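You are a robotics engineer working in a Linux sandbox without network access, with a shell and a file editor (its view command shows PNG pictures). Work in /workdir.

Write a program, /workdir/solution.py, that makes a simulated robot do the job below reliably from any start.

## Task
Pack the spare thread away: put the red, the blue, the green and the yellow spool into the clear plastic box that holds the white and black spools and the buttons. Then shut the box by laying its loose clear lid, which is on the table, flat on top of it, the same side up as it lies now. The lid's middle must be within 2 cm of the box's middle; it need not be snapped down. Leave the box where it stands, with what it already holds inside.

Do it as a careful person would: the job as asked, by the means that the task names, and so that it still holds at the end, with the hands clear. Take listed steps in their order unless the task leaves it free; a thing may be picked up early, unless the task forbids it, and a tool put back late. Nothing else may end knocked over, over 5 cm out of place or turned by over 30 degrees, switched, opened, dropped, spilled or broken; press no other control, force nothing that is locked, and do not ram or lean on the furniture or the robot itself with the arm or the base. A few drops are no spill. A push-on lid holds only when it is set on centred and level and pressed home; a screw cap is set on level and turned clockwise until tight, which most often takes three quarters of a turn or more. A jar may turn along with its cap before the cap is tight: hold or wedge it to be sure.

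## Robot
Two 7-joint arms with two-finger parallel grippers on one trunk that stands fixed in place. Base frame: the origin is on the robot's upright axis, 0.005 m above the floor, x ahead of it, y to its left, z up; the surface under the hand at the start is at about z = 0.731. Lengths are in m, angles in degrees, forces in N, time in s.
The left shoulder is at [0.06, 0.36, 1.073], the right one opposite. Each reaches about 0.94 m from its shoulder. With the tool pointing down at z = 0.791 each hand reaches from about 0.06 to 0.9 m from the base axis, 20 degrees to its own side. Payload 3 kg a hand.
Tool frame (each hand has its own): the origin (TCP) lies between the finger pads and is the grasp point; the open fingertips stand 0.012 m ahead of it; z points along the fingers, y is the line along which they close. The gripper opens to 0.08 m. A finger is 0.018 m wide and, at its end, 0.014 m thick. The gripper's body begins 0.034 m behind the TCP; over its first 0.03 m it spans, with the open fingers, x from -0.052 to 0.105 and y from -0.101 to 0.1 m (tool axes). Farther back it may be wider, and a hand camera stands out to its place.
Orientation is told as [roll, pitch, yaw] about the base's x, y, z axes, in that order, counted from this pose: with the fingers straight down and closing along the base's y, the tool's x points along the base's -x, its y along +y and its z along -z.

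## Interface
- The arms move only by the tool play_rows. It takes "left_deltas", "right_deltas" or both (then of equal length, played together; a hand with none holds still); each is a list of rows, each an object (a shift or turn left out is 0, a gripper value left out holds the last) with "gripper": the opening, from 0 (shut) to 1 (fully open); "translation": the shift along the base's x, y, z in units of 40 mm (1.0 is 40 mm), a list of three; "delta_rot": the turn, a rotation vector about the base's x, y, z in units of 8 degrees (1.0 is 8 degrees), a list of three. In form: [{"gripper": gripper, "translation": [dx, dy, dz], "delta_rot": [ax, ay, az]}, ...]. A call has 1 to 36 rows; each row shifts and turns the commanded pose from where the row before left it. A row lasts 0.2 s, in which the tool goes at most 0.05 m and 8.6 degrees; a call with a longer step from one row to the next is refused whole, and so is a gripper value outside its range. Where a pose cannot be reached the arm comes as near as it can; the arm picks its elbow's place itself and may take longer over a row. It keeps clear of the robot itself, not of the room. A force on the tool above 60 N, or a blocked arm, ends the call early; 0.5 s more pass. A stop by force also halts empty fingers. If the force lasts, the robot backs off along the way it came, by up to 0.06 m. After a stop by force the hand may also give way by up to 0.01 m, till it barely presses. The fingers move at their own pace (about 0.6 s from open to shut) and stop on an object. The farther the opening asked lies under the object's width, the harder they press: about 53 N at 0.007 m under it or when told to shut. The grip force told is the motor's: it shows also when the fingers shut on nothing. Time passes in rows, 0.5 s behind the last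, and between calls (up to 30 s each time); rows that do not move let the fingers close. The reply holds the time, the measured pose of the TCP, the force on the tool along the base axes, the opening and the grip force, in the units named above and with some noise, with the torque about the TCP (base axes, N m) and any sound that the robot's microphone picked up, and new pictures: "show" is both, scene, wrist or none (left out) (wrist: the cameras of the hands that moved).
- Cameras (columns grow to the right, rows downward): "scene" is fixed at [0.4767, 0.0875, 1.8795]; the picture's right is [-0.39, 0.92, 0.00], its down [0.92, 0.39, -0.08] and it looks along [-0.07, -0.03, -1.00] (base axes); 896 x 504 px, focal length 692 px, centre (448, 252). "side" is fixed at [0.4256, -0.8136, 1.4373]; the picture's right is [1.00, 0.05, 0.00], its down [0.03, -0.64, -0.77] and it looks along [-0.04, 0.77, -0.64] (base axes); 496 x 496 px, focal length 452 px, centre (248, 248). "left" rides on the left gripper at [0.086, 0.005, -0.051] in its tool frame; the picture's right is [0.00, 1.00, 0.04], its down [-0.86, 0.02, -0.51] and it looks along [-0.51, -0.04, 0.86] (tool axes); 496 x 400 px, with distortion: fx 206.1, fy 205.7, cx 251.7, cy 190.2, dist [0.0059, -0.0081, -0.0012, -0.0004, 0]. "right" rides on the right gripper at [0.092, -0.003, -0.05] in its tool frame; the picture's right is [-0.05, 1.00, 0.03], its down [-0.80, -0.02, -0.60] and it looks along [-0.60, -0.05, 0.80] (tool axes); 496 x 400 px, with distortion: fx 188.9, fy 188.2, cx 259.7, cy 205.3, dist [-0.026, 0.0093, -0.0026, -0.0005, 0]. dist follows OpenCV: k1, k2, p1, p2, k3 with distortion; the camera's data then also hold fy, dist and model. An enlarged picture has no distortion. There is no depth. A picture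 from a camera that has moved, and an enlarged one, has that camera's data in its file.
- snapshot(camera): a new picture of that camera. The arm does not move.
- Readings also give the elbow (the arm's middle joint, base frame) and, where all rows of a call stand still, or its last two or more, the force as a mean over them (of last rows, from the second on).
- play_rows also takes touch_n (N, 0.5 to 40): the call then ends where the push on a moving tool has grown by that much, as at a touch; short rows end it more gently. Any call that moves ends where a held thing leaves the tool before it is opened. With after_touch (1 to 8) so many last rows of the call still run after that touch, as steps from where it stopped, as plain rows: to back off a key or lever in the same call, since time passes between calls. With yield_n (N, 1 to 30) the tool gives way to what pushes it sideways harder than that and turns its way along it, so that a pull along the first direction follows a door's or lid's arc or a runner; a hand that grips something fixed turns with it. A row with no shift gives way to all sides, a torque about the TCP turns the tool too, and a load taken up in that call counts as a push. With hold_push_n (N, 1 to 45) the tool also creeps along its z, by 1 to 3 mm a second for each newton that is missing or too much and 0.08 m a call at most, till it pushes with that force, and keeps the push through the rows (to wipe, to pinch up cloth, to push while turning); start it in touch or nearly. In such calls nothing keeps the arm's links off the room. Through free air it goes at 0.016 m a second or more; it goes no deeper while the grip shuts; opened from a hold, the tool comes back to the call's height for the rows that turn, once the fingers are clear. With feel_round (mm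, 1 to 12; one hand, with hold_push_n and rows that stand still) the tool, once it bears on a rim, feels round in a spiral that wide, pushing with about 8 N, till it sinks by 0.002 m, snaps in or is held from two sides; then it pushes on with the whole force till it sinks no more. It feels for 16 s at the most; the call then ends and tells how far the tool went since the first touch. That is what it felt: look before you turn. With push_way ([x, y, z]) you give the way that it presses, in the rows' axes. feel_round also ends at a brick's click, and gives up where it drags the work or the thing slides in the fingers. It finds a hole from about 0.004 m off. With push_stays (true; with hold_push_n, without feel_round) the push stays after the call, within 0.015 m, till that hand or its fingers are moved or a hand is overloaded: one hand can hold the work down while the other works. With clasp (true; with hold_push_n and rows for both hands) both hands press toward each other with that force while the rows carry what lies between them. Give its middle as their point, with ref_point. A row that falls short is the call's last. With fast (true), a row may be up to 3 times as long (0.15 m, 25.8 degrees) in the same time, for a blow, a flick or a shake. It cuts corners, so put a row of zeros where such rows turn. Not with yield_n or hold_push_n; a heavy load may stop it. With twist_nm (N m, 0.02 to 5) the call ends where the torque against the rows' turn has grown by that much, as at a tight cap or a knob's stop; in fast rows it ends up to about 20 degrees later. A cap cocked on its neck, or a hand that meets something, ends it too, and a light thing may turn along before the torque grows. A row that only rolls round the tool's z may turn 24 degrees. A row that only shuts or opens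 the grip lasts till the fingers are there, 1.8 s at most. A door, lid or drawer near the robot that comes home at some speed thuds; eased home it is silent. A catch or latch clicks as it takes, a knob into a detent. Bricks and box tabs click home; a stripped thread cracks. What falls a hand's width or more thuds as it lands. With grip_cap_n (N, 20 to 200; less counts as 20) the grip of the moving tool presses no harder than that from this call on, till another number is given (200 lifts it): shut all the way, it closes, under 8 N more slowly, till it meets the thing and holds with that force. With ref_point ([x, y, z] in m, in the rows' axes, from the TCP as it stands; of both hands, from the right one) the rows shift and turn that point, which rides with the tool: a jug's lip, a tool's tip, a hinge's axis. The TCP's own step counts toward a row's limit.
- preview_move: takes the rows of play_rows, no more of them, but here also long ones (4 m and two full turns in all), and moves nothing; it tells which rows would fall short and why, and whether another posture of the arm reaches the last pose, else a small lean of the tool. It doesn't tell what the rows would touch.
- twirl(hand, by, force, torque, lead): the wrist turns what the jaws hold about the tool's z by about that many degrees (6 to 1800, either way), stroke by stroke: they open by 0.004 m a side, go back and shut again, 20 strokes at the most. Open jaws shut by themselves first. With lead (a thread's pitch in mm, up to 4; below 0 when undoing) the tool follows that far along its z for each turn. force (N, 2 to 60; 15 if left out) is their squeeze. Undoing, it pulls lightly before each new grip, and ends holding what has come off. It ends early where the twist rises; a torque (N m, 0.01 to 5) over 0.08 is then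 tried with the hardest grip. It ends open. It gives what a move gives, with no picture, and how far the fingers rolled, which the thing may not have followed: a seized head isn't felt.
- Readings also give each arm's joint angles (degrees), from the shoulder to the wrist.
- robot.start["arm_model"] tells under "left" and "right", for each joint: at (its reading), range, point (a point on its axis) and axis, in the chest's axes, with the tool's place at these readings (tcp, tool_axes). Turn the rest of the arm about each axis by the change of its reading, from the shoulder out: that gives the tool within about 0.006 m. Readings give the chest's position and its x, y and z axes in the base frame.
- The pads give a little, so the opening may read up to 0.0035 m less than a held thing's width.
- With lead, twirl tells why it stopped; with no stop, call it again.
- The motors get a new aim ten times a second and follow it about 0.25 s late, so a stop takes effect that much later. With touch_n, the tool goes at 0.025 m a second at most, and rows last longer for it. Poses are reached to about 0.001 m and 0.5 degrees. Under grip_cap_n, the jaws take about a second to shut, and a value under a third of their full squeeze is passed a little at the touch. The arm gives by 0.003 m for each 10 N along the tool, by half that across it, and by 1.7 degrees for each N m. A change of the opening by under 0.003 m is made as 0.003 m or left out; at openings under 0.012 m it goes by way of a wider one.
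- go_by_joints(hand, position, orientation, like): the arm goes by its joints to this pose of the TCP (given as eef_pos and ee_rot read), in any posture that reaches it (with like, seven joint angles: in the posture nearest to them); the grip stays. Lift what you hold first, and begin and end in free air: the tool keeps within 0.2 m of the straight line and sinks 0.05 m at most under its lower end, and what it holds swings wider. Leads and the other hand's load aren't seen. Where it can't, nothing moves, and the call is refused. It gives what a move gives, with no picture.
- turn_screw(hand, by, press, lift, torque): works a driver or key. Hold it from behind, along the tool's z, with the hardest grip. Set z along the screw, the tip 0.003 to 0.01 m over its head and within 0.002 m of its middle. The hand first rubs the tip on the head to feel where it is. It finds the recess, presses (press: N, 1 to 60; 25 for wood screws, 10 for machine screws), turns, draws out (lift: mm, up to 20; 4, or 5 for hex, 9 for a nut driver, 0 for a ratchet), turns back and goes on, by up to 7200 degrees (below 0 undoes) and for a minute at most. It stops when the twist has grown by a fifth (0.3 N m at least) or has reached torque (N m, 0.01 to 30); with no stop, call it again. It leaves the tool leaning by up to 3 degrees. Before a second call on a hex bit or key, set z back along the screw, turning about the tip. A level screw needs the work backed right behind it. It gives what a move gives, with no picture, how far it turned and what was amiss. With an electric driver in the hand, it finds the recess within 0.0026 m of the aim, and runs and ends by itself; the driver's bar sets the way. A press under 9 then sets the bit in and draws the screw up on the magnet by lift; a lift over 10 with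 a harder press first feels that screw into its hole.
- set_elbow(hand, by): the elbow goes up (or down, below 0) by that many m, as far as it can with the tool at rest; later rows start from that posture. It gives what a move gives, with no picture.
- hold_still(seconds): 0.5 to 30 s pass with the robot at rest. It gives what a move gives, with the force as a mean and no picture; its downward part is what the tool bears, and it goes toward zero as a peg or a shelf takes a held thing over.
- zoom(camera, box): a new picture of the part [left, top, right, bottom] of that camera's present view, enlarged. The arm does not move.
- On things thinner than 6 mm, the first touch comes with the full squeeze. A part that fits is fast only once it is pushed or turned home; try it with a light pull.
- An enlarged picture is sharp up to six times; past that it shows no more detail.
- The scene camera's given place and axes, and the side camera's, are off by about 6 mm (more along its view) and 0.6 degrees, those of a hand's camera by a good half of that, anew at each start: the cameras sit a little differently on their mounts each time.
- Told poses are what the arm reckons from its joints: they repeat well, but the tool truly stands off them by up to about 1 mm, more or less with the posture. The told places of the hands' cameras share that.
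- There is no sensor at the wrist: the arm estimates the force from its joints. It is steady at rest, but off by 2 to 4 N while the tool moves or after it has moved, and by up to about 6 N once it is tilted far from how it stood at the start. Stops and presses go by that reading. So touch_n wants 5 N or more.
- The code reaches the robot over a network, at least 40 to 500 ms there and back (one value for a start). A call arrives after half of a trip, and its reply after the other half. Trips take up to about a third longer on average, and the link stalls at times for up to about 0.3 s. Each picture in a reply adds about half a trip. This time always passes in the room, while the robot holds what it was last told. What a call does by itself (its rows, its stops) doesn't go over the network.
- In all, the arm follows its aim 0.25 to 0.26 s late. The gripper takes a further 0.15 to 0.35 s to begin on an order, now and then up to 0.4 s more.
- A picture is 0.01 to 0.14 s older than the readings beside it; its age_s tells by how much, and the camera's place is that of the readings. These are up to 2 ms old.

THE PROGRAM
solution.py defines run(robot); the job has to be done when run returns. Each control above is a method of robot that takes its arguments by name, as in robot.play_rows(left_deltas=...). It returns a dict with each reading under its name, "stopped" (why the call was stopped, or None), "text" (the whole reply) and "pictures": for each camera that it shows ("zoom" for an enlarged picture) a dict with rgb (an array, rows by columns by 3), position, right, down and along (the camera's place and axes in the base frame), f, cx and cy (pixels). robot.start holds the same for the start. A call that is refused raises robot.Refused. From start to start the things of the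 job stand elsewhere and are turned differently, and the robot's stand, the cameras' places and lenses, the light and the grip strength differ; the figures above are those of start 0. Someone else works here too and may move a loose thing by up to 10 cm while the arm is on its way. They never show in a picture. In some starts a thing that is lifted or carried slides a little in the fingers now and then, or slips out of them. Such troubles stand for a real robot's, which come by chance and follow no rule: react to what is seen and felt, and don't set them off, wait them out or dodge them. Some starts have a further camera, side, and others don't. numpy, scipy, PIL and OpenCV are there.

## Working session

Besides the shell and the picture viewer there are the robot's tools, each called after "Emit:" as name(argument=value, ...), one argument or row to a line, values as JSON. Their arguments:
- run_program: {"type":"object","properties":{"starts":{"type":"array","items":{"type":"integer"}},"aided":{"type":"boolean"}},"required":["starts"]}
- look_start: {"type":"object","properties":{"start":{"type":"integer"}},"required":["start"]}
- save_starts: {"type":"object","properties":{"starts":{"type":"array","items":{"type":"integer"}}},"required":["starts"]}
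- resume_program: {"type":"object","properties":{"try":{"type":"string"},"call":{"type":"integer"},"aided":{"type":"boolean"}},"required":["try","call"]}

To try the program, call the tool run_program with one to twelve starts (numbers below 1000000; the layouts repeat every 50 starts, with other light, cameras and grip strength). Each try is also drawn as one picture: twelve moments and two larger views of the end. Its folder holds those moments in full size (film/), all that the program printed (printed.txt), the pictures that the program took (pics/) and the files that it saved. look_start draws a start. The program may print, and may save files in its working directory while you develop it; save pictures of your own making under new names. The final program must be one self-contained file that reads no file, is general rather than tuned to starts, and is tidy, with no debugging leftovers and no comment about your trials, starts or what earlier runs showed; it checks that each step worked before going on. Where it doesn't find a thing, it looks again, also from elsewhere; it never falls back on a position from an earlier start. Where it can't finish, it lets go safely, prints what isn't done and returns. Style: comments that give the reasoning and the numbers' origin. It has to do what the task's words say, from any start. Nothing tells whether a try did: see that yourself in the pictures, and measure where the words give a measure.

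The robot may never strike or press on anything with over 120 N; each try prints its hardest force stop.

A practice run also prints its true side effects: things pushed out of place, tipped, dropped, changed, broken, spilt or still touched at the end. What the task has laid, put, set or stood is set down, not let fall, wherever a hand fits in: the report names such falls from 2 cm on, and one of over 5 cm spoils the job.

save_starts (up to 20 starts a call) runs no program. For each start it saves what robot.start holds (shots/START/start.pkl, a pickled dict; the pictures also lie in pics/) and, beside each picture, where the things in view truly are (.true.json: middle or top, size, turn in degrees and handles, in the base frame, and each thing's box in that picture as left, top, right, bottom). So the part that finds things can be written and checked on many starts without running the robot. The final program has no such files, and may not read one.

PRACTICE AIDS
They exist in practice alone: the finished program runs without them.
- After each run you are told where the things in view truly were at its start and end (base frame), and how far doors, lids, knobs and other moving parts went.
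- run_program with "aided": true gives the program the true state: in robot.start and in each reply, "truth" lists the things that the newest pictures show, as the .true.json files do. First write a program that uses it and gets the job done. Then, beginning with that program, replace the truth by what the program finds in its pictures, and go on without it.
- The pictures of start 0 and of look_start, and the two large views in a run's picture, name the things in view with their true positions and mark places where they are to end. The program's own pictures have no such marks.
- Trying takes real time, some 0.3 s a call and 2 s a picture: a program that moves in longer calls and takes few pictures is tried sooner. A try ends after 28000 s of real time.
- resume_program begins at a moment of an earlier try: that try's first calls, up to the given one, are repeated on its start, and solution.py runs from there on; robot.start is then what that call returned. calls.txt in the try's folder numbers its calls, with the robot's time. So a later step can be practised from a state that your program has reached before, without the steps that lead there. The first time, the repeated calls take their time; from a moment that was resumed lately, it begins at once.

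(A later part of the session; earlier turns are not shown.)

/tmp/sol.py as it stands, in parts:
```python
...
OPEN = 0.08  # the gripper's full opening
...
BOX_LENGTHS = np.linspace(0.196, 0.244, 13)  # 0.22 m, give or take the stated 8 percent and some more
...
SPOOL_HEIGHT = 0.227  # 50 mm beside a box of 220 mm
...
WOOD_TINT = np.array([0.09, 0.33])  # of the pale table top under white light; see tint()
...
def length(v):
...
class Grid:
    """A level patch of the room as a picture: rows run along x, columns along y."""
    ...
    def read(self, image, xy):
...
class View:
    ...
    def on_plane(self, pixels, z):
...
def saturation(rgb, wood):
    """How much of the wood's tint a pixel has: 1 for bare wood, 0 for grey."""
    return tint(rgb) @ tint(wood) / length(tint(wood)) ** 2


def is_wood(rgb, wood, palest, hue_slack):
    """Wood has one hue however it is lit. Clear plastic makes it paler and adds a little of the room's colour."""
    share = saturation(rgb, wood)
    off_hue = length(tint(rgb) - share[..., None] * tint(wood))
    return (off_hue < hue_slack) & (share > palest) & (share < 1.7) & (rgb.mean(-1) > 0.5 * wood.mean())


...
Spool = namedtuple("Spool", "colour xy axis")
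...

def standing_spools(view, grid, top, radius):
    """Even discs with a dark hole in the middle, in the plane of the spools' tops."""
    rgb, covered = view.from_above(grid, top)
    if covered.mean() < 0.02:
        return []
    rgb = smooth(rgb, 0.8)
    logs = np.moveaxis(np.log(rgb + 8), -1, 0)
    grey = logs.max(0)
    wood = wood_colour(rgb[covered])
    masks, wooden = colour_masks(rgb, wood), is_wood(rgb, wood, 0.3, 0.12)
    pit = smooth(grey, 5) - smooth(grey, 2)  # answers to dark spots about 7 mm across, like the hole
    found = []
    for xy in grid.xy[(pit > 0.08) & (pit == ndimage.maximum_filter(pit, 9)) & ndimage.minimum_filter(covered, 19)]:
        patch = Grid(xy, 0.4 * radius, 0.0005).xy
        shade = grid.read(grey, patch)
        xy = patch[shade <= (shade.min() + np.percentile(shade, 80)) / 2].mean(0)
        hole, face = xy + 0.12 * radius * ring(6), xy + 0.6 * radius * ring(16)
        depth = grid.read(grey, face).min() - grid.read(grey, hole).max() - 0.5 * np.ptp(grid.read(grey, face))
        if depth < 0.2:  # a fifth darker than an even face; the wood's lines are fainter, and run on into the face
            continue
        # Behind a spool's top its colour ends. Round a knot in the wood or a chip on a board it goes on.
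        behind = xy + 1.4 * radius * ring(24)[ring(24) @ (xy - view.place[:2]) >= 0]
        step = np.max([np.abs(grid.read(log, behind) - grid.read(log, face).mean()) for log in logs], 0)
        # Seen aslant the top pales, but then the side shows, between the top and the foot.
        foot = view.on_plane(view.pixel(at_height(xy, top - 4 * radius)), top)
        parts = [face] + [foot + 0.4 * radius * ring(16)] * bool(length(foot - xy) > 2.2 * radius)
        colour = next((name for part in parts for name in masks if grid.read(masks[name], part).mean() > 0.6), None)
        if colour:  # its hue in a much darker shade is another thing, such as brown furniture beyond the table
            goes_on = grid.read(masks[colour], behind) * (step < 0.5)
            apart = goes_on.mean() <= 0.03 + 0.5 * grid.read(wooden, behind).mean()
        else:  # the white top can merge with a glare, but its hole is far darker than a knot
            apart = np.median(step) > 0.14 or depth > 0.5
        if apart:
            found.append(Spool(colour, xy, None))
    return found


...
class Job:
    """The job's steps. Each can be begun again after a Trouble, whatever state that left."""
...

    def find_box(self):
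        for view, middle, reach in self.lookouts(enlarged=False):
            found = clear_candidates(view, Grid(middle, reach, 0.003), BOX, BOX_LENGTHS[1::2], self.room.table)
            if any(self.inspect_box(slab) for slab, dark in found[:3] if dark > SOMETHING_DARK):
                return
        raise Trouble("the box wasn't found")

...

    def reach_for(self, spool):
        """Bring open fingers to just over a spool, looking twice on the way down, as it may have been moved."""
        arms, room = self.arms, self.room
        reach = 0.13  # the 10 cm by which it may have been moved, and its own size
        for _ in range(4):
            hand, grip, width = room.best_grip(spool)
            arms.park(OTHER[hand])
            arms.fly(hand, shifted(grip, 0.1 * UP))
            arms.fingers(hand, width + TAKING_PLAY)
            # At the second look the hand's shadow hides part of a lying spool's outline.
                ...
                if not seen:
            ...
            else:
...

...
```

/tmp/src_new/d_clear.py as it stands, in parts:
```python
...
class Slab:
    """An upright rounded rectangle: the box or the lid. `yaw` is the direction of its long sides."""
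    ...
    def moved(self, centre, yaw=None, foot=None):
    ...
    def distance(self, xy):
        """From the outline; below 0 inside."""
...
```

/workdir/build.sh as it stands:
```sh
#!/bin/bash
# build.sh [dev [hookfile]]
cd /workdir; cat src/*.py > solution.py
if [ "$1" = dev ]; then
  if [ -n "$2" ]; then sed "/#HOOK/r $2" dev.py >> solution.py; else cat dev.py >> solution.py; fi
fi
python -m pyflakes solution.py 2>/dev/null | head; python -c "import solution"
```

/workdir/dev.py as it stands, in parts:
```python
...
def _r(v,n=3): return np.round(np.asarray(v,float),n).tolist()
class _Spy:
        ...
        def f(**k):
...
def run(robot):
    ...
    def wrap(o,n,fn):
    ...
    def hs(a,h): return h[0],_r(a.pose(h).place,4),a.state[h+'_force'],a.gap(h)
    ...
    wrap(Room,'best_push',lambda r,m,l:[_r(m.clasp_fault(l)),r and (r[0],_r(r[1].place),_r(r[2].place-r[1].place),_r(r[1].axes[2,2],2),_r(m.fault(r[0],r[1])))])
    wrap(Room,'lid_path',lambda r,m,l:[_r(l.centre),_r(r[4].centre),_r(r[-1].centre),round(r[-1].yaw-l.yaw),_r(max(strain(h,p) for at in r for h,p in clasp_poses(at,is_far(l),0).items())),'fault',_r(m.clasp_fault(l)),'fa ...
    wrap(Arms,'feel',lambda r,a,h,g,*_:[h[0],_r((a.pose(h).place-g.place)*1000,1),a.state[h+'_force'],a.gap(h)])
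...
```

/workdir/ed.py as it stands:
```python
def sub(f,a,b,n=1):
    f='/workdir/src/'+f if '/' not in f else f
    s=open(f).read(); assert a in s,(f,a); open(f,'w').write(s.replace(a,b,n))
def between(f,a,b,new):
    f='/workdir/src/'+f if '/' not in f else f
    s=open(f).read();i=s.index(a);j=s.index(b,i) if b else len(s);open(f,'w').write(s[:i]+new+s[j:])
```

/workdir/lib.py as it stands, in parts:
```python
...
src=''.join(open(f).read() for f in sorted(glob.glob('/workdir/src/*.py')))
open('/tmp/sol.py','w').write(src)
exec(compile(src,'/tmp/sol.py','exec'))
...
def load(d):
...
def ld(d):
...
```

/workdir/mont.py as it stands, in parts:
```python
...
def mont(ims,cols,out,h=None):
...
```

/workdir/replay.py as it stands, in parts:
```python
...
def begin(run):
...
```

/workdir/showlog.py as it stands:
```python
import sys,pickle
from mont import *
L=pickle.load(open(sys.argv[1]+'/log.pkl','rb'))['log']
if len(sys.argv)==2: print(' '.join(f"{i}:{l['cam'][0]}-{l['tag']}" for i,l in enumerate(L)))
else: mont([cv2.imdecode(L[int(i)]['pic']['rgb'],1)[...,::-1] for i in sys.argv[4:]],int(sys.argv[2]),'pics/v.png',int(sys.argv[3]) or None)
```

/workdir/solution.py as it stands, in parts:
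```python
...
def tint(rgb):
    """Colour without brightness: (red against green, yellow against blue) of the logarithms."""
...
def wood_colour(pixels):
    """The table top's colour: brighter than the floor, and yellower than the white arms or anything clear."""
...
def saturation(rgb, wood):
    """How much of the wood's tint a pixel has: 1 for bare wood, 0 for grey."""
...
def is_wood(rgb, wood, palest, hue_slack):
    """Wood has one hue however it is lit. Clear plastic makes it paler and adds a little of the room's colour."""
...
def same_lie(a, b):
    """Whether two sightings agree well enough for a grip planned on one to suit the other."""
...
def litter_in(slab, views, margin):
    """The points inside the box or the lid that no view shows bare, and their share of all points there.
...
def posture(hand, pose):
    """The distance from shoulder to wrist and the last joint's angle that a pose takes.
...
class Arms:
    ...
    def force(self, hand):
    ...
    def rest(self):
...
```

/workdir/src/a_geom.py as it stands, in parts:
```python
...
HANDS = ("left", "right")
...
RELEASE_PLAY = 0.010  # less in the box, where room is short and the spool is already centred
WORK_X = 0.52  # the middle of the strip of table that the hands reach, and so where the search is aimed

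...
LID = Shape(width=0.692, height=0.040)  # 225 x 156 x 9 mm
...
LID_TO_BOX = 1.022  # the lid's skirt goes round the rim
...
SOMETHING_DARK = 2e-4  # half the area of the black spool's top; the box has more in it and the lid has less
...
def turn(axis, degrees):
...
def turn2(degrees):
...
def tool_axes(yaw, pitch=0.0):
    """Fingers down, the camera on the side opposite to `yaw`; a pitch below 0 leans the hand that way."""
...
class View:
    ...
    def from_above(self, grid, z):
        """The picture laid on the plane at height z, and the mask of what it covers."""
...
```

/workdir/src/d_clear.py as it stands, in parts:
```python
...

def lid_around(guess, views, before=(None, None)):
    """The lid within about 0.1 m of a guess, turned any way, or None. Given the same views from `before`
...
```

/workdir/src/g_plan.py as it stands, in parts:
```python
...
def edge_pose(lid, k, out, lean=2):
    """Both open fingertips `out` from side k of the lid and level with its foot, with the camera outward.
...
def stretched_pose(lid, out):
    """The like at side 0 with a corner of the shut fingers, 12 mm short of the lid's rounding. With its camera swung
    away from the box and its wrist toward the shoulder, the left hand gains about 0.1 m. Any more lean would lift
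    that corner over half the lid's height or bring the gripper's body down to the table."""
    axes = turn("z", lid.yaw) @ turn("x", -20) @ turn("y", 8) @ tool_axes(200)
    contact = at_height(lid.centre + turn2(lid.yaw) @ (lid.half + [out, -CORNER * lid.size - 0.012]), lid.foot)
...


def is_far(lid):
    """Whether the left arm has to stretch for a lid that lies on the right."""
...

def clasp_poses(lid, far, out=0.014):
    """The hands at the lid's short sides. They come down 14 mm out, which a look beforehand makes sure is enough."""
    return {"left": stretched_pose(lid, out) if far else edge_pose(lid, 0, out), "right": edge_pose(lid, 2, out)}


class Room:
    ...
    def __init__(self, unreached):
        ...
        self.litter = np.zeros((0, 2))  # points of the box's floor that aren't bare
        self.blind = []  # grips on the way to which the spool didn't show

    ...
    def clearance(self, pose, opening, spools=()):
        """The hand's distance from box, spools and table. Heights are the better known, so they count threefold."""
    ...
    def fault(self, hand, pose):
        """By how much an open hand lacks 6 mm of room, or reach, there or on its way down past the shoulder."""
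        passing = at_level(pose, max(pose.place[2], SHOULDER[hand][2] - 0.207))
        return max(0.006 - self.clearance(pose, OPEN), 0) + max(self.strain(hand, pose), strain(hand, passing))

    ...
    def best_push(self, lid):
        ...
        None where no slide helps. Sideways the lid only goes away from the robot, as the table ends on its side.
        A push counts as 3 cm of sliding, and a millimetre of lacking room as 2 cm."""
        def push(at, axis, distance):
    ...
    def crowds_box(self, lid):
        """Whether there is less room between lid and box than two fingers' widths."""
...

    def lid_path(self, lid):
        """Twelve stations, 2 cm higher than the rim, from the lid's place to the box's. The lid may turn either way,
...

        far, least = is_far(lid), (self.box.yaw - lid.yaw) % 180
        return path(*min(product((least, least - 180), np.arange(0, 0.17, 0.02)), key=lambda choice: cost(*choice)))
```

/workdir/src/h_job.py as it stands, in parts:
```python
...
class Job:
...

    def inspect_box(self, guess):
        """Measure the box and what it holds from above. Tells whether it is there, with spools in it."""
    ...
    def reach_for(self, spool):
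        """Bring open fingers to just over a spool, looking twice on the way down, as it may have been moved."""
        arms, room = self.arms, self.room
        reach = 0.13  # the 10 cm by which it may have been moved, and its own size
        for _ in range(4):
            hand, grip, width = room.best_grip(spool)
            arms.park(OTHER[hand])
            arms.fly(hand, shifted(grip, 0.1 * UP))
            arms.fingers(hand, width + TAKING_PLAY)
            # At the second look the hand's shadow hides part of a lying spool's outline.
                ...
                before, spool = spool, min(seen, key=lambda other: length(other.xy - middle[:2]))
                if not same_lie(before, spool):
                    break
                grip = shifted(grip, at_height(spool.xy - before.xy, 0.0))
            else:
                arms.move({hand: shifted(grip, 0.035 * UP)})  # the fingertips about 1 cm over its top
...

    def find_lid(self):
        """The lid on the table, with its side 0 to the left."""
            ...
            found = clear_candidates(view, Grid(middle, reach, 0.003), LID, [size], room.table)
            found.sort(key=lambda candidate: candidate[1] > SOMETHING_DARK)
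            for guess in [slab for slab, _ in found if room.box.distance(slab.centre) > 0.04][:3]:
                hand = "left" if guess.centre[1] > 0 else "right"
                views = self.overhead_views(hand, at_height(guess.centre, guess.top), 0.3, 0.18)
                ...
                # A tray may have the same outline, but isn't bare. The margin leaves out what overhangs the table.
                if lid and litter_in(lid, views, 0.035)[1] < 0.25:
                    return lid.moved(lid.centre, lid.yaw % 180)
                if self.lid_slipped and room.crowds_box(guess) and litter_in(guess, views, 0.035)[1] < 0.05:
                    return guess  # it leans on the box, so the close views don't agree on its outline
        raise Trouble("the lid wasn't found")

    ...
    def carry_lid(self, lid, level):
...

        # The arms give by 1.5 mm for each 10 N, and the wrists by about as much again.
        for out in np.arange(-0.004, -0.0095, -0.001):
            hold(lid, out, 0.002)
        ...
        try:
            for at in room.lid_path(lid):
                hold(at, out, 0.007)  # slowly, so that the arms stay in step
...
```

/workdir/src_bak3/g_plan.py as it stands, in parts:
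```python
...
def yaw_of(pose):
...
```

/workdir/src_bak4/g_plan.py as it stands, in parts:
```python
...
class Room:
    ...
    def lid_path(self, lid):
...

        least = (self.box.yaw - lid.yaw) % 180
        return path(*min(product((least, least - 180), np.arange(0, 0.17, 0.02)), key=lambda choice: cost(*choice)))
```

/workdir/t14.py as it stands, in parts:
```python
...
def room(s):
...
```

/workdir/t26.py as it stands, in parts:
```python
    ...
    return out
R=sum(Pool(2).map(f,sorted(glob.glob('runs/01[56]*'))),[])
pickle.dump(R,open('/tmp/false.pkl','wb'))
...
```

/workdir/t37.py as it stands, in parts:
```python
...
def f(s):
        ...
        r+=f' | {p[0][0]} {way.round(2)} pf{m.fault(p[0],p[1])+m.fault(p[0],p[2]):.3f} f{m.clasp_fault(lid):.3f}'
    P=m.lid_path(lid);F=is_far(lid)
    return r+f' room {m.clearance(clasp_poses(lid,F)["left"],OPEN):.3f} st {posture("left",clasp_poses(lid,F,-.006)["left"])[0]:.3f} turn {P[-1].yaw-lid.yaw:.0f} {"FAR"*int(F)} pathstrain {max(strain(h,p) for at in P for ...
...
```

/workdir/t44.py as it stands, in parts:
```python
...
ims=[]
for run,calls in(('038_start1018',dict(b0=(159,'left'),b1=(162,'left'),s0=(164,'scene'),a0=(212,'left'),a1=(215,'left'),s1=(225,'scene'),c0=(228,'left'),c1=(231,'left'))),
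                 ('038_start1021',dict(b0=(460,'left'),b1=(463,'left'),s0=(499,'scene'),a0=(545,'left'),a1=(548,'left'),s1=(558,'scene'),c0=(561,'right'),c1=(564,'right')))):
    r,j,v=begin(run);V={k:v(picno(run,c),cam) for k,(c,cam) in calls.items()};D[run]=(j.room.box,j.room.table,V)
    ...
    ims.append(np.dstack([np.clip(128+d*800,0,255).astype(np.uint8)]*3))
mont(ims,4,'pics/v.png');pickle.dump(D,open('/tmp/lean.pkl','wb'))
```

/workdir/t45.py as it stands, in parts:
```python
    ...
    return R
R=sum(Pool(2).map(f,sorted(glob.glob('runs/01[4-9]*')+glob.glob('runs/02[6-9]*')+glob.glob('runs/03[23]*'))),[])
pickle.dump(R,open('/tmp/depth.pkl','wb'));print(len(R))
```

View /workdir/pics/v.png

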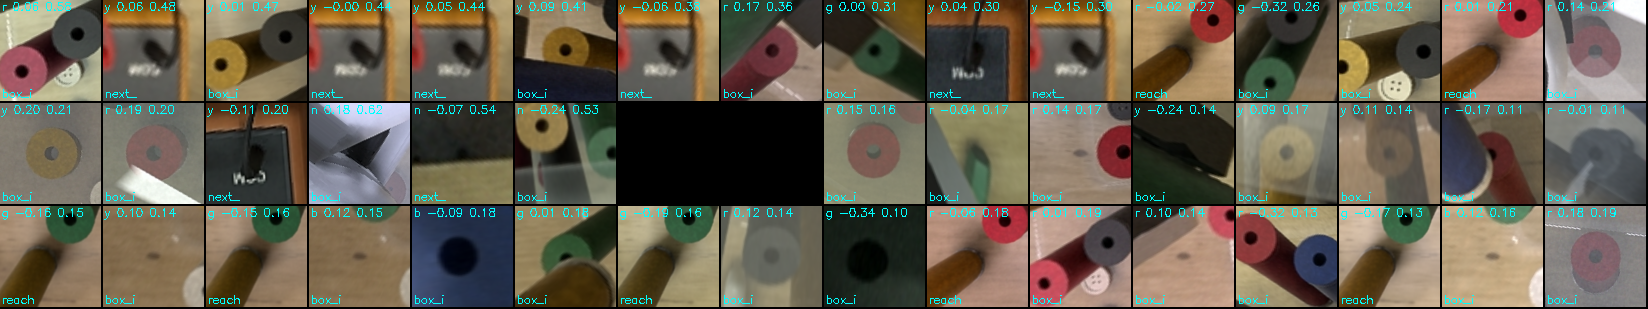

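```bash
cd /workdir && python - <<'E'
from ed import *
sub('src/e_spools.py','''        depth = grid.read(grey, face).min() - grid.read(grey, hole).max() - 0.5 * np.ptp(grid.read(grey, face))
        if depth < 0.2:  # a fifth darker than an even face; the wood's lines are fainter, and run on into the face
''','''        depth = grid.read(grey, face).min() - grid.read(grey, hole).max()
        if not any(grid.read(mask, face).mean() > 0.9 for mask in masks.values()):  # all one colour, it may have a sheen
            depth -= 0.5 * np.ptp(grid.read(grey, face))
        if depth < 0.2:  # a fifth darker than an even face; the wood's lines are fainter, and run on into the face
''')
E
./build.sh; cat > t47.py <<'E'
from lib import *
from t14 import room
R=pickle.load(open('/tmp/depth.pkl','rb'))
s=open('/tmp/sol.py').read().replace("found.append(Spool(colour, xy, None))","found.append((colour, xy, depth,colour and grid.read(masks[colour],face).mean()))")
G={};exec(s,G);ims=[]
for r in sorted([r for r in R if r[3] and r[2]=='reach_for' and r[4]>.2],key=lambda r:r[4])[:20]:
    L,z=ld('runs/'+r[0]);m,lid=room(int(r[0].split('start')[1])%50);h=m.box.size*SPOOL_HEIGHT
    v=L[r[1]]['v'];c=v.on_plane(np.array(v.rgb.shape[1::-1])/2,z)
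    for q in G['standing_spools'](v,Grid(c,.15,.001),z+h,h/4):
        if q[0]==r[3]: print(r[0],r[1],r[3],f'{r[4]:.2f} -> {q[2]:.2f} face {q[3]:.2f} off {length(q[1]-c):.3f}')
E
python t47.py; python replay.py | grep -E '^(145|164) right'
```

```text
015_start17 20 red 0.22 -> 0.39 face 1.00 off 0.009
033_start211 25 red 0.25 -> 0.39 face 1.00 off 0.006
017_start69 44 blue 0.26 -> 0.26 face 0.62 off 0.068
014_start11 20 red 0.27 -> 0.40 face 1.00 off 0.011
026_start171 35 blue 0.28 -> 0.42 face 1.00 off 0.011
026_start167 20 red 0.28 -> 0.42 face 1.00 off 0.009
033_start171 35 blue 0.28 -> 0.41 face 1.00 off 0.011
026_start161 20 red 0.30 -> 0.40 face 1.00 off 0.007
014_start71 20 blue 0.30 -> 0.41 face 1.00 off 0.011
014_start8 25 yellow 0.34 -> 0.65 face 1.00 off 0.006
033_start36 25 blue 0.36 -> 0.47 face 1.00 off 0.014
016_start28 20 blue 0.37 -> 0.45 face 1.00 off 0.014
033_start138 20 red 0.37 -> 0.46 face 1.00 off 0.005
026_start156 30 green 0.37 -> 0.48 face 1.00 off 0.003
033_start86 25 blue 0.38 -> 0.46 face 1.00 off 0.006
014_start7 20 blue 0.38 -> 0.48 face 1.00 off 0.007
014_start56 20 green 0.40 -> 0.50 face 1.00 off 0.007
029_start36 27 blue 0.41 -> 0.51 face 1.00 off 0.013
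015_start12 20 blue 0.41 -> 0.50 face 1.00 off 0.004
033_start106 30 green 0.42 -> 0.49 face 1.00 off 0.004
145 right [0.562 0.096 0.869] [Spool(colour='red', xy=array([0.5509596 , 0.18181818]), axis=None)]
164 right [0.562 0.096 0.869] [Spool(colour='red', xy=array([0.55097525, 0.18176238]), axis=None)]
```

```bash
cd /workdir && python - <<'E'
from ed import *
h='src/h_job.py';g='src/g_plan.py'
sub(h,'''                if not same_lie(before, spool):
                    break
''','''                if not same_lie(before, spool):
                    room.blind.append(grip)
                    break
''')
sub(g,"# grips on the way to which the spool didn't show","# grips on the way to which the spool didn't show as it had before")
sub(g,'''    away from the box and its wrist toward the shoulder, the left hand gains about 0.1 m. Any more lean would lift
    that corner over half the lid's height or bring the gripper's body down to the table."""
    axes = turn("z", lid.yaw) @ turn("x", -20) @ turn("y", 8) @ tool_axes(200)''','''    away from the box and its wrist toward the shoulder, the left hand gains about 0.09 m. It leans along the lid's side
    till the gripper's body is 1 cm over the table, but hardly away from it: the corner has to bear low on the skirt."""
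    axes = turn("z", lid.yaw) @ turn("x", -20) @ turn("y", 2) @ tool_axes(200)''')
sub(g,"def lid_path(self, lid):","def lid_path(self, lid, far):")
sub(g,"        far, least = is_far(lid), (self.box.yaw - lid.yaw) % 180\n","        least = (self.box.yaw - lid.yaw) % 180\n")
sub(h,'''        arms, room = self.arms, self.room
        arms.rest()
        idle = {hand: arms.force(hand) for hand in HANDS}

        def hold(at, out, step):
            poses = clasp_poses(at, is_far(lid), out)
''','''        arms, room, far = self.arms, self.room, is_far(lid)
        arms.rest()
        idle = {hand: arms.force(hand) for hand in HANDS}
        if far:  # the left arm has no reach to spare, so the right hand brings the lid to it
            lid = lid.moved(lid.centre + CLASP_PLAY * turn2(lid.yaw)[:, 0])

        def hold(at, out, step):
            poses = clasp_poses(at, far, out)
''')
sub(h,"room.lid_path(lid):","room.lid_path(lid, far):")
sub(g,'''def clasp_poses(lid, far, out=0.014):
    """The hands at the lid's short sides. They come down 14 mm out, which a look beforehand makes sure is enough."""''','''def clasp_poses(lid, far, out=CLASP_PLAY):
    """The hands at the lid's short sides."""''')
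sub('src/a_geom.py','''WORK_X = 0.52''','''CLASP_PLAY = 0.014  # between the lid and a hand that comes down beside it; a look beforehand makes sure it is enough
WORK_X = 0.52''')
sub(h,'''            found.sort(key=lambda candidate: candidate[1] > SOMETHING_DARK)
            for guess in [slab for slab, _ in found if room.box.distance(slab.centre) > 0.04][:3]:
''','''            if not self.lid_slipped:  # else it may overhang the box, whose contents then show through it
                found.sort(key=lambda candidate: candidate[1] > SOMETHING_DARK)
            for guess in [slab for slab, _ in found if room.box.distance(slab.centre) > 0.005][:3]:
''')
sub(h,'''                if lid and litter_in(lid, views, 0.035)[1] < 0.25:
                    return lid.moved(lid.centre, lid.yaw % 180)
                if self.lid_slipped and room.crowds_box(guess) and litter_in(guess, views, 0.035)[1] < 0.05:
                    return guess  # it leans on the box, so the close views don't agree on its outline
''','''                if lid and room.box.distance(lid.centre) > 0.04 and litter_in(lid, views, 0.035)[1] < 0.25:
                    return lid.moved(lid.centre, lid.yaw % 180)
                if self.lid_slipped and room.crowds_box(guess) and veiled_share(guess, room.box, views) > 0.7:
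                    return guess  # it leans on the box, so the close views don't agree on its outline
''')
sub('src/d_clear.py','''def lid_around(''','''def veiled_share(lid, box, views):
    """How much of a supposed lid, as far as it is clear of the box, shows wood that has lost a sixth of its tint."""
    grid = Grid(lid.centre, 0.2, 0.003)
    inside, shares = (lid.distance(grid.xy) < -0.035) & (box.distance(grid.xy) > 0.02), []
    for view in views:
        rgb, covered = view.from_above(grid, lid.foot)
        wood = wood_colour(rgb[covered])
        veiled = is_wood(rgb, wood, 0.2, 0.14) & (saturation(rgb, wood) < 5 / 6)
        shares.append(veiled[inside].sum() / max(inside.sum(), 1))
    return min(shares)


def lid_around(''')
E
./build.sh; sed -i "s/wrap(Room,'lid_path',lambda r,m,l:/wrap(Room,'lid_path',lambda r,m,l,far:/; s/clasp_poses(at,is_far(l),0)/clasp_poses(at,far,0)/; s/'far',is_far(l)/'far',far/" dev.py; sed -i 's/P=m.lid_path(lid);F=is_far(lid)/F=is_far(lid);P=m.lid_path(lid.moved(lid.centre+F*.014*turn2(lid.yaw)[:,0]),F)/' t37.py
cat > t48.py <<'E'
from solution import *
import pickle,glob
from lib import ld
from t14 import room
import solution
D=pickle.load(open('/tmp/lean.pkl','rb'))
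b,z,V=D['038_start1018'];mk=lambda c,y:Slab(LID,c,y,b.size*LID_TO_BOX,z)
print('false',veiled_share(mk((.67,.303),92),b,[V['c0'],V['c1']]),'true',veiled_share(mk((.646,-.051),88),b,[V['a0'],V['a1']]))
b,z,V=D['038_start1021'];print('true',veiled_share(mk((.493,-.3),84),b,[V['c0'],V['c1']]))
for d in sorted(glob.glob('runs/01[56]*')+glob.glob('runs/02[68]*')+glob.glob('runs/033*')):
    try: L,z=ld(d)
    except Exception: continue
    m,lid=room(int(d.split('start')[1])%50);vs=[l['v'] for l in L if l['tag']=='find_lid' and l['cam']!='scene'][:2];bs=[l['v'] for l in L if l['tag']=='inspect_box'][-2:]
    if vs: print(d[14:],'%.2f/%.2f'%(veiled_share(lid,m.box,vs),veiled_share(lid.moved(m.box.centre+[0,.17]),m.box,bs)),end='; ')
m,lid=room(44);print(posture('left',edge_pose(lid,0,0))[0]-posture('left',stretched_pose(lid,0))[0])
E
python t48.py; python t37.py 0 | grep -E '\||FAR' | cut -c1-210
```

```text
false 0.011968880909634948 true 1.0
true 0.9909502262443439
12 0.02/0.05; 13 0.98/0.05; 14 0.99/0.03; 15 0.98/0.00; 16 0.98/0.04; 17 0.98/0.02; 19 0.95/0.04; 1 box [ 0.48 -0.06] 78 lid [ 0.41 -0.4 ] 86 f0.028 | r [-0.   -0.05] pf0.000 f0.000 room 0.014 st 0.680 turn -8  pathstrain 0.000
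3 box [0.42 0.03] -9 lid [ 0.33 -0.35] 86 f0.019 | l [-0.   -0.04] pf0.000 f0.000 room 0.085 st 0.593 turn 85  pathstrain 0.000
6 box [ 0.41 -0.02] -122 lid [ 0.34 -0.33] 86 f0.059 | r [ 0.04 -0.  ] pf0.000 f0.046 | r [-0.01 -0.08] pf0.000 f0.000 room 0.008 st 0.641 turn -28  pathstrain 0.000
8 box [ 0.43 -0.07] 7 lid [ 0.38 -0.36] 91 f0.030 | r [ 0.   -0.05] pf0.000 f0.000 room 0.010 st 0.649 turn 96  pathstrain 0.000
11 box [ 0.55 -0.04] 6 lid [ 0.5  -0.36] 94 f0.011 | r [ 0.   -0.02] pf0.000 f0.000 room 0.013 st 0.683 turn 92  pathstrain 0.000
17 box [0.47 0.01] -61 lid [ 0.47 -0.28] 96 f0.044 | r [ 0.01 -0.08] pf0.000 f0.000 room 0.006 st 0.656 turn 23  pathstrain 0.000
18 box [0.67 0.08] -87 lid [ 0.58 -0.44] 93 f0.006 room 0.032 st 0.702 turn 0 FAR pathstrain 0.000
20 box [0.51 0.01] 84 lid [ 0.44 -0.3 ] 88 f0.026 | r [-0.   -0.05] pf0.001 f0.000 room 0.014 st 0.629 turn -4  pathstrain 0.000
21 box [ 0.51 -0.1 ] -85 lid [ 0.42 -0.39] 88 f0.012 | r [-0.   -0.05] pf0.000 f0.006 room 0.032 st 0.649 turn 7 FAR pathstrain 0.000
31 box [ 0.55 -0.06] 109 lid [ 0.47 -0.44] 94 f0.006 | r [-0.    0.01] pf0.000 f0.000 room 0.028 st 0.687 turn 15  pathstrain 0.000
32 box [ 0.55 -0.08] 81 lid [ 0.56 -0.47] 95 f0.006 room 0.027 st 0.708 turn -14 FAR pathstrain 0.000
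41 box [0.47 0.02] -167 lid [ 0.45 -0.29] 90 f0.014 | r [ 0.   -0.03] pf0.001 f0.000 room 0.006 st 0.609 turn 103  pathstrain 0.000
43 box [ 0.53 -0.05] 177 lid [ 0.5  -0.46] 88 f0.006 | r [0.   0.05] pf0.000 f0.000 room 0.021 st 0.693 turn 89  pathstrain 0.000
44 box [ 0.63 -0.08] 70 lid [ 0.64 -0.41] 97 f0.027 | r [-0.    0.03] pf0.000 f0.014 room -0.002 st 0.703 turn -27 FAR pathstrain 0.000
46 box [ 0.41 -0.02] 77 lid [ 0.42 -0.44] 95 f0.006 | r [-0.    0.01] pf0.000 f0.000 room 0.054 st 0.688 turn -18  pathstrain 0.000Traceback (most recent call last):
  File "/workdir/t48.py", line 14, in <module>
    if vs: print(d[14:],'%.2f/%.2f'%(veiled_share(lid,m.box,vs),veiled_share(lid.moved(m.box.centre+[0,.17]),m.box,bs)),end='; ')
                                     ~~~~~~~~~~~~^^^^^^^^^^^^^^
  File "/workdir/solution.py", line 412, in veiled_share
    wood = wood_colour(rgb[covered])
  File "/workdir/solution.py", line 237, in wood_colour
    pixels = pixels[pixels.mean(-1) >= 0.55 * np.percentile(pixels.mean(-1), 80)]
                                              ~~~~~~~~~~~~~^^^^^^^^^^^^^^^^^^^^^
    return _quantile_unchecked(
        a, q, axis, out, overwrite_input, method, keepdims, weights)
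    return _ureduce(a,
                    func=_quantile_ureduce_func,
    ...<5 lines>...
                    overwrite_input=overwrite_input,
                    method=method)
    r = func(a, **kwargs)
    result = _quantile(arr,
                       quantiles=q,
    ...<2 lines>...
                       out=out,
                       weights=wgt)
    slices_having_nans = np.isnan(arr[-1, ...])
                                  ~~~^^^^^^^^^
IndexError: index -1 is out of bounds for axis 0 with size 0
```

```bash
cd /workdir && python - <<'E'
from ed import *
g='src/g_plan.py'
sub(g,'''        """By how much an open hand lacks 6 mm of room, or reach, there or on its way down past the shoulder."""''','''        """By how much an open hand lacks 6 mm of room, or reach, there or on its way down past the shoulder.
        Room counts twice, as easy reach has the wider margin."""''')
sub(g,"return max(0.006 - self.clearance(pose, OPEN), 0) +","return 2 * max(0.006 - self.clearance(pose, OPEN), 0) +")
sub(g,"and a millimetre of lacking room as 2 cm","and a millimetre of fault as 2 cm")
E
./build.sh; sed -i "s/l\['cam'\]!='scene'\]\[:2\]/l['cam']!='scene' and length(l['v'].place[:2]-lid.centre)<.07][:2]/" t48.py; python t48.py 2>&1 | tail -3; python t37.py 0 | grep -E '\||FAR' | sed 's/box.*lid//' | cut -c1-210
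```

```text
false 0.011968880909634948 true 1.0
true 0.9909502262443439
12 0.02/0.05; 13 0.98/0.05; 14 0.99/0.03; 15 0.98/0.00; 16 0.98/0.04; 17 0.98/0.02; 19 0.95/0.04; 20 0.98/0.00; 22 0.99/0.06; 24 0.97/0.05; 25 0.98/0.10; 26 0.98/0.00; 27 0.99/0.00; 28 0.99/0.00; 29 1.00/0.00; 151 0.98/0.02; 153 0.99/0.00; 156 0.99/0.00; 158 0.98/0.01; 161 0.98/0.02; 167 0.98/0.00; 168 0.95/0.03; 170 0.98/0.00; 171 0.98/0.00; 177 0.98/0.00; 106 0.98/0.06; 118 0.98/0.02; 132 0.98/0.00; 138 1.00/0.00; 158 0.98/0.01; 171 0.98/0.00; 183 0.99/0.01; 211 0.95/0.06; 227 0.97/0.00; 239 0.91/0.05; 36 0.99/0.05; 86 1.00/0.04; 0.055658635159917424
1  [ 0.41 -0.4 ] 86 f0.057 | r [-0.   -0.05] pf0.000 f0.000 room 0.014 st 0.680 turn -8  pathstrain 0.000
3  [ 0.33 -0.35] 86 f0.019 | l [-0.   -0.04] pf0.000 f0.000 room 0.085 st 0.593 turn 85  pathstrain 0.000
6  [ 0.34 -0.33] 86 f0.096 | r [ 0.04 -0.  ] pf0.000 f0.091 | r [-0.01 -0.08] pf0.000 f0.000 room 0.008 st 0.641 turn -28  pathstrain 0.000
8  [ 0.38 -0.36] 91 f0.059 | r [ 0.   -0.05] pf0.000 f0.000 room 0.010 st 0.649 turn 96  pathstrain 0.000
11  [ 0.5  -0.36] 94 f0.022 | r [ 0.   -0.02] pf0.000 f0.000 room 0.013 st 0.683 turn 92  pathstrain 0.000
17  [ 0.47 -0.28] 96 f0.088 | r [ 0.01 -0.09] pf0.000 f0.000 room 0.012 st 0.664 turn 23  pathstrain 0.000
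18  [ 0.58 -0.44] 93 f0.006 room 0.032 st 0.702 turn 0 FAR pathstrain 0.000
20  [ 0.44 -0.3 ] 88 f0.053 | r [-0.   -0.05] pf0.001 f0.000 room 0.014 st 0.629 turn -4  pathstrain 0.000
21  [ 0.42 -0.39] 88 f0.023 | r [-0.   -0.05] pf0.000 f0.006 room 0.032 st 0.649 turn 7 FAR pathstrain 0.000
31  [ 0.47 -0.44] 94 f0.006 | r [-0.    0.01] pf0.000 f0.000 room 0.028 st 0.687 turn 15  pathstrain 0.000
32  [ 0.56 -0.47] 95 f0.006 room 0.027 st 0.708 turn -14 FAR pathstrain 0.000
41  [ 0.45 -0.29] 90 f0.028 | r [ 0.   -0.03] pf0.001 f0.000 room 0.006 st 0.609 turn 103  pathstrain 0.000
43  [ 0.5  -0.46] 88 f0.006 | r [0.   0.05] pf0.000 f0.000 room 0.021 st 0.693 turn 89  pathstrain 0.000
44  [ 0.64 -0.41] 97 f0.027 | r [-0.    0.01] pf0.000 f0.019 room 0.007 st 0.720 turn -27 FAR pathstrain 0.001
46  [ 0.42 -0.44] 95 f0.006 | r [-0.    0.01] pf0.000 f0.000 room 0.054 st 0.688 turn -18  pathstrain 0.000
```

```bash
cd /workdir && sed -i 's/gains about 0.09 m/gains about 0.06 m/' src/g_plan.py && ./build.sh && cat > t49.py <<'E'
from lib import *
from t14 import room
L,z=ld('runs/015_start12');m,lid=room(12);print(lid.centre,z,m.table)
vs=[l['v'] for l in L if l['tag']=='find_lid' and l['cam']!='scene'][:2]
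for v in vs:
    rgb,c=v.from_above(Grid(lid.centre,.2,.003),lid.foot);w=wood_colour(rgb[c]);print(v.place,w,np.median(rgb[60:75,60:75],(0,1)),np.median(saturation(rgb,w)[60:75,60:75]), np.median(length(tint(rgb)-saturation(rgb,w)[...,None]*tint(w))[60:75,60:75]))
E
python t49.py
cat > mkresume.py <<'E'
# mkresume.py run call_of_box_view0 call_of_box_view1 : dev program that goes on with close_box after a lift
from replay import *
import pickle,subprocess
def picno(run,call):
    k=sum(1 for l in open(f'runs/{run}/calls.txt') if int(l.split()[0])<=call and 'zoom' in l)
    return sorted(int(f.split('/')[-1].split('_')[0]) for f in glob.glob(f'runs/{run}/pics/*_zoom.png'))[k-1]
run=sys.argv[1];r,j,v=begin(run);b=j.room.box
open('hook_res.py','w').write(f'''    robot.start['pictures']={{c:robot.snapshot(camera=c)['pictures'][c] for c in('scene',)+HANDS}}
    def sv(j):
        for c,m in {({c:m.tolist() for c,m in j.arms.mounts.items()})}.items(): j.arms.mounts[c][:]=m
        j.room.table={float(j.room.table)};j.arms.free_air=j.room.table+.2;j.lid_slipped=True
    Job.survey=sv
    def lt(): return [(t['centre'],t['yaw'],t['tilt']) for c in HANDS for t in spy.r.snapshot(camera=c).get('truth',[]) if t['name']=='sewing box lid'][:1]
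    wrap(Room,'best_drag',lambda r,m,l:[r[0],_r(r[1].place),round(yaw_of(r[1])),_r(r[2]),_r(m.fault(r[0],r[1]))])
    wrap(Job,'drag_lid',lambda r,j,h,*a:[hs(j.arms,h),lt()])
''')
E
python mkresume.py 038_start1018 >/dev/null && ./build.sh dev hook_res.py
```

```text
[ 0.395 -0.396] 0.8073126660975463 0.807
[ 0.4186 -0.4413  1.1142] [139.9396 137.1367 120.6266] [134.1127 136.6042 132.1241] 0.1567858 0.014733528
[ 0.3742 -0.3635  1.1143] [156.92   153.8286 135.1253] [140.0938 143.7277 140.5381] 0.04953597 0.018158477
```

Emit:
resume_program(
  try="038_start1018",
  call=208,
  aided=true,
)

```text
start 1018: the program ran to its end; ended at 1121 s after 334 calls; force stops 0; side effects: none; picture: runs/044_start1018/film.png
truly, at the start (base frame, m): thread spool middle [0.53, 0.124, 0.823], turned 70.0 degrees; clear sewing box middle [0.673, 0.082, 0.834], turned -87.0 degrees; thread spool middle [0.546, 0.388, 0.823], turned -172.0 degrees; thread spool middle [0.561, 0.446, 0.823], turned 27.0 degrees; thread spool middle [0.662, 0.378, 0.823], turned -68.0 degrees; sewing box lid middle [0.581, -0.441, 0.8], turned -87.0 degrees; coat button middle [0.645, 0.0, 0.801], turned -87.0 degrees; coat button middle [0.692, 0.002, 0.801], turned -87.0 degrees; thread spool middle [0.693, 0.083, 0.828], turned -87.0 degrees; coat button middle [0.643, 0.034, 0.801], turned -87.0 degrees; coat button middle [0.69, 0.036, 0.801], turned -87.0 degrees; thread spool middle [0.634, 0.122, 0.828], turned -87.0 degrees; cross-head screwdriver middle [0.866, 0.004, 0.801], turned 12.0 degrees; small steel dish middle [0.89, -0.15, 0.81], turned -62.0 degrees; star screwdriver middle [0.893, 0.039, 0.801], turned 4.0 degrees; cleaning brush middle [0.907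, -0.048, 0.804], turned 35.0 degrees
truly, at the end (base frame, m): thread spool middle [0.718, 0.135, 0.828], turned 70.0 degrees; clear sewing box middle [0.673, 0.084, 0.834], turned -87.0 degrees; thread spool middle [0.681, 0.148, 0.828], turned 131.0 degrees; thread spool middle [0.72, 0.033, 0.828], turned 59.0 degrees; thread spool middle [0.645, 0.068, 0.828], turned -47.0 degrees; sewing box lid middle [0.672, 0.085, 0.878], turned -86.0 degrees; pen middle [0.159, 0.884, 0.998], turned 0.0 degrees
truly, parts that move: multimeter dial turns from 0 (shut) to 100 (open) degrees: 0 at the start, 0 to 0 on the way, 0 at the end; kitchen scale tare button slides from 0 (shut) to 2 (open) mm: -0 at the start, -0 to -0 on the way, -0 at the end
Looking again: the lid isn't between the hands
Looking again: the lid isn't between the hands
Looking again: the lid isn't between the hands
Looking again: the lid isn't between the hands
```

```bash
cd /workdir && grep -vE 'outlines|STOP|squeeze|box_in' runs/044_start1018/log.txt | sed 's/, /,/g' | cut -c1-170 | head -60; grep squeeze runs/044_start1018/log.txt | head -12 | awk '{printf "%s ",$4}'
```

```text
0|0 [-1] __init__ None
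10|426.6 [2] inspect_box True ('err',[-0.7,1.5,-0.5,0.7]) -(0.634,0.124)e2 y(0.645,0.068)e1 b(0.681,0.148)e2 -(0.694,0.084)e1 r(0.719,0.135)e1 g(0.720,0.032)e1 0.0549 [0.
18|443.9 [5] find_lid ('err',[-7.0,11.0,0.0,-3.3])
18|443.9 [5] best_drag right [0.646,-0.051,0.818] 90 [0.01,-0.06,0.0] 0.074
24|461.1 [5] feel r [0.8,-0.0,72.6] [-0.4,-2.2,1.4] 0.0799
25|468.0 [5] drag_lid ('r',[0.6559,-0.1087,0.8658],[-0.8,1.5,5.9],0.0799) [([0.662,-0.114,0.843],-93.0,21)]
34|483.6 [8] find_lid ('err',[-4.0,-18.0,5.0,-3.3])
34|483.6 [8] best_drag right [0.658,-0.132,0.818] 90 [0.01,-0.06,0.0] 0.0
40|506.6 [8] feel r [0.5,0.7,42.3] [-1.1,-2.3,0.5] 0.0799
41|513.5 [8] drag_lid ('r',[0.6671,-0.1908,0.8252],[-1.5,-1.0,0.0],0.0799) [([0.666,-0.152,0.8],-90.0,0)]
50|530.4 [11] find_lid ('err',[-0.1,0.1,0.5,-2.9])
50|530.4 [11] best_drag right [0.666,-0.152,0.818] 90 [0.01,-0.06,0.0] 0.0
57|561.6 [11] feel r [0.2,-0.2,2.1] [-1.9,-1.9,4.6] 0.0799
58|568.6 [11] drag_lid ('r',[0.6755,-0.2069,0.8166],[-1.6,5.0,8.5],0.0799) [([0.676,-0.206,0.8],-90.0,0)]
67|584.7 [14] find_lid ('err',[-0.4,-0.1,0.4,-2.6])
67|584.7 [14] best_push 0.146 ('right',[0.675,-0.072,0.811],[0.001,-0.106,0.0],-0.82,0.005)
72|604.5 [14] feel r [0.0,-0.2,3.3] [-0.7,-1.8,1.2] 0.0799
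85|628.0 [17] find_lid ('err',[-0.6,-0.2,-0.4,-2.3])
85|628.0 [17] best_push 0.006 None
94|642.1 [19] lid_around ('err',[1.4,1.8,-0.4,-2.3]) [2.0,2.0,0.0]
99|647.3 [21] lid_around ('err',[1.4,-0.2,-0.4,-2.3]) [2.0,0.0,0.0]
101|658.9 [21] feel l [-0.2,-0.1,3.5] [-1.7,0.4,3.2] 0.0
104|671.6 [21] feel r [-0.1,-0.2,3.4] [-1.1,-2.8,0.8] 0.0799
123|704.3 [24] find_lid ('err',[0.1,0.0,-0.5,-2.3])
123|704.3 [24] best_push 0.006 None
132|718.5 [26] lid_around ('err',[2.1,0.0,-0.5,-2.3]) [2.0,0.0,0.0]
137|723.8 [28] lid_around ('err',[2.1,0.0,-0.5,-2.3]) [2.0,0.0,0.0]
139|736.6 [28] feel l [0.1,0.4,3.4] [-1.7,0.3,2.5] 0.0
142|748.9 [28] feel r [-0.2,-0.4,3.2] [0.1,-2.0,1.4] 0.0799
161|781.0 [31] find_lid ('err',[0.2,0.3,-0.4,-2.5])
161|781.0 [31] best_push 0.006 None
170|795.3 [33] lid_around ('err',[2.2,0.3,-0.4,-2.5]) [2.0,0.0,0.0]
175|800.5 [35] lid_around ('err',[2.2,0.3,-0.4,-2.5]) [2.0,0.0,0.0]
177|812.9 [35] feel l [0.1,0.5,3.6] [-1.8,0.0,2.3] 0.0
180|825.4 [35] feel r [0.4,0.0,3.4] [-0.4,-1.5,0.3] 0.0799
199|857.8 [38] find_lid ('err',[-0.4,-0.1,-0.0,-2.5])
199|857.8 [38] best_push 0.05 ('right',[0.664,-0.124,0.811],[0.002,-0.026,0.0],-0.82,0.0)
204|877.6 [38] feel r [-0.4,-0.8,3.5] [0.4,-1.1,0.9] 0.0799
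217|899.0 [41] find_lid ('err',[-0.2,0.1,0.1,-2.5])
217|899.0 [41] best_push 0.006 None
226|914.1 [43] lid_around ('err',[1.8,0.1,0.1,-2.5]) [2.0,0.0,0.0]
231|919.4 [45] lid_around ('err',[1.8,0.1,0.1,-2.5]) [2.0,0.0,0.0]
233|931.0 [45] feel l [0.1,0.1,3.5] [-0.4,0.4,2.7] 0.0
236|943.6 [45] feel r [-0.4,-0.6,3.3] [-0.7,-3.5,0.8] 0.0799
255|976.4 [48] find_lid ('err',[-0.0,0.5,0.4,-2.2])
255|976.4 [48] best_push 0.05 ('right',[0.66,-0.123,0.811],[0.002,-0.026,0.0],-0.82,0.0)
260|995.9 [48] feel r [0.4,-0.2,3.2] [0.0,-2.1,0.3] 0.0799
273|1017.2 [51] find_lid ('err',[0.3,0.5,0.4,-2.5])
273|1017.2 [51] best_push 0.006 None
282|1032.3 [53] lid_around ('err',[2.3,0.5,0.4,-2.5]) [2.0,0.0,0.0]
287|1037.5 [55] lid_around ('err',[2.3,0.5,0.4,-2.5]) [2.0,0.0,0.0]
289|1050.2 [55] feel l [0.1,0.7,3.5] [-1.1,0.7,3.1] 0.0
292|1063.1 [55] feel r [0.3,0.1,3.4] [0.4,-2.2,1.3] 0.0799
300|1074.1 [55] lid_path [0.673,-0.258] [0.673,-0.134] [0.672,0.084] -3 0.0 fault 0.05 far True
324|1115.7 [58] lid_around ('err',[0.3,0.5,0.5,-3.3]) [0.0,0.0,2.0]
325|1121.2 END cpu 43
8.6 9.8 12.0 14.3 16.7 18.9 8.0 9.1 11.1 13.3 15.5 17.7 
```

```bash
cd /workdir && python - <<'E'
from ed import *
h='src/h_job.py'
sub(h,'''        # The arms give by 1.5 mm for each 10 N, and the wrists by about as much again.
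        for out in np.arange(-0.004, -0.0095, -0.001):''','''        # The arms give by 1.5 mm for each 10 N, and the wrists by up to twice as much again; 4 mm are to spare.
        for out in np.linspace(-0.004, -0.013, 10):''')
E
ls shots | wc -l; python showlog.py runs/015_start12 | tr ' ' '\n' | grep find_lid; cat > t50.py <<'E'
from lib import *
L,z=ld('runs/015_start12')
mont([l['v'].rgb[...,::-1].astype(np.uint8) for l in L if l['tag']=='find_lid'][:3],3,'pics/v.png',360)
E
python t50.py; grep -l clear_candidates t*.py; cat $(grep -l clear_candidates t*.py | xargs grep -l shots | tail -1)
```

```text
50
39:s-find_lid
40:r-find_lid
41:r-find_lid
t10.py
t12.py
t21.py
t25.py
t3.py
t44.py
```

View /workdir/pics/v.png

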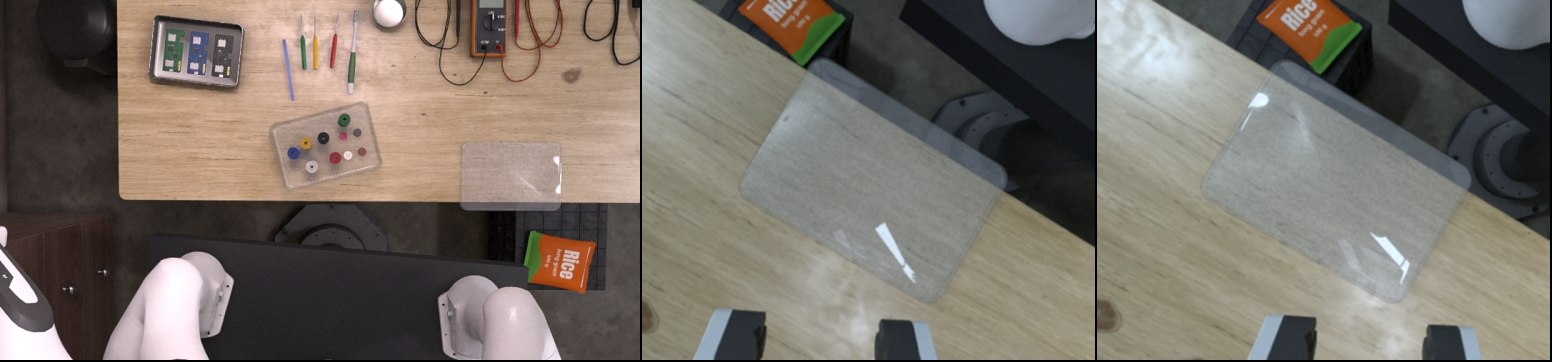

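```bash
cd /workdir && cat > t51.py <<'E'
from lib import *
from t14 import room
from multiprocessing import Pool
cv2.setNumThreads(1)
s=open('/tmp/sol.py').read()
O={};exec(s,O)
N={};exec(s.replace("return tint(rgb) @ tint(wood) / length(tint(wood)) ** 2","return (tint(rgb)-tint(wood)+WOOD_TINT) @ WOOD_TINT / length(WOOD_TINT) ** 2").replace("length(tint(rgb) - share[..., None] * tint(wood))","length(tint(rgb)-tint(wood)+WOOD_TINT - share[..., None] * WOOD_TINT)"),N)
def f(d):
    try: L,z=ld(d)
    except Exception: return None
    m,lid=room(int(d.split('start')[1])%50);r=[];T={}
    for c in('scene','left','right'):
        v=[l['v'] for l in L if l['cam']==c][2];g=Grid(v.on_plane(np.array(v.rgb.shape[1::-1])/2,z),.25,.003);rgb,cov=v.from_above(g,z);T[c]=tint(wood_colour(rgb[cov]))
    for tag,t,sizes in(('find_box',m.box,BOX_LENGTHS[1::2]),('find_lid',lid,[lid.size])):
        vs=[l['v'] for l in L if l['tag']==tag and l['cam']=='scene']
        if not vs: return None
        v=vs[0];rgb=v.rgb
        for gain in((1,1,1),(.9,1,1.15)):
            v.rgb=np.float32(np.clip(rgb*gain,0,255))
            for G in(O,N):
                F=G['clear_candidates'](v,Grid((WORK_X,0),(.34,.75),.003),t.shape,sizes,z)
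                if t is lid: F.sort(key=lambda c:c[1]>SOMETHING_DARK);F=[c for c in F if m.box.distance(c[0].centre)>.005]
                r.append(next((i for i,(c,k) in enumerate(F) if length(c.centre-t.centre)<.025 and abs((c.yaw-t.yaw+90)%180-90)<9),9))
    return d[14:],r,T
D={d.split('start')[1]:d for d in sorted(glob.glob('runs/01[4-6]*')+glob.glob('runs/02[68]*')+glob.glob('runs/03[23]*')+glob.glob('runs/043*'))}
R=[r for r in Pool(2).map(f,list(D.values())) if r]
for c in('scene','left','right'): print(c,np.percentile([r[2][c] for r in R],[0,10,50,90,100],axis=0).T.round(2).tolist())
A=np.array([r[1] for r in R]);print(len(A),'box old new, cool old new | lid ...',(A>0).sum(0),(A>2).sum(0))
print([r[:2] for r in R if max(r[1][1::2])>0])
E
time python t51.py
```

```text
scene [[0.02, 0.04, 0.08, 0.14, 0.17], [0.13, 0.22, 0.3, 0.37, 0.45]]
left [[0.0, 0.05, 0.11, 0.16, 0.19], [0.19, 0.27, 0.35, 0.43, 0.46]]
right [[-0.01, 0.03, 0.08, 0.13, 0.22], [0.13, 0.24, 0.3, 0.38, 0.45]]
51 box old new, cool old new | lid ... [ 1  1 17  1  0  0 28  0] [ 1  1 16  1  0  0  9  0]
[('132', [9, 9, 9, 9, 0, 0, 0, 0])]
real	8m28.676s
user	15m50.304s
sys	0m4.185s
```

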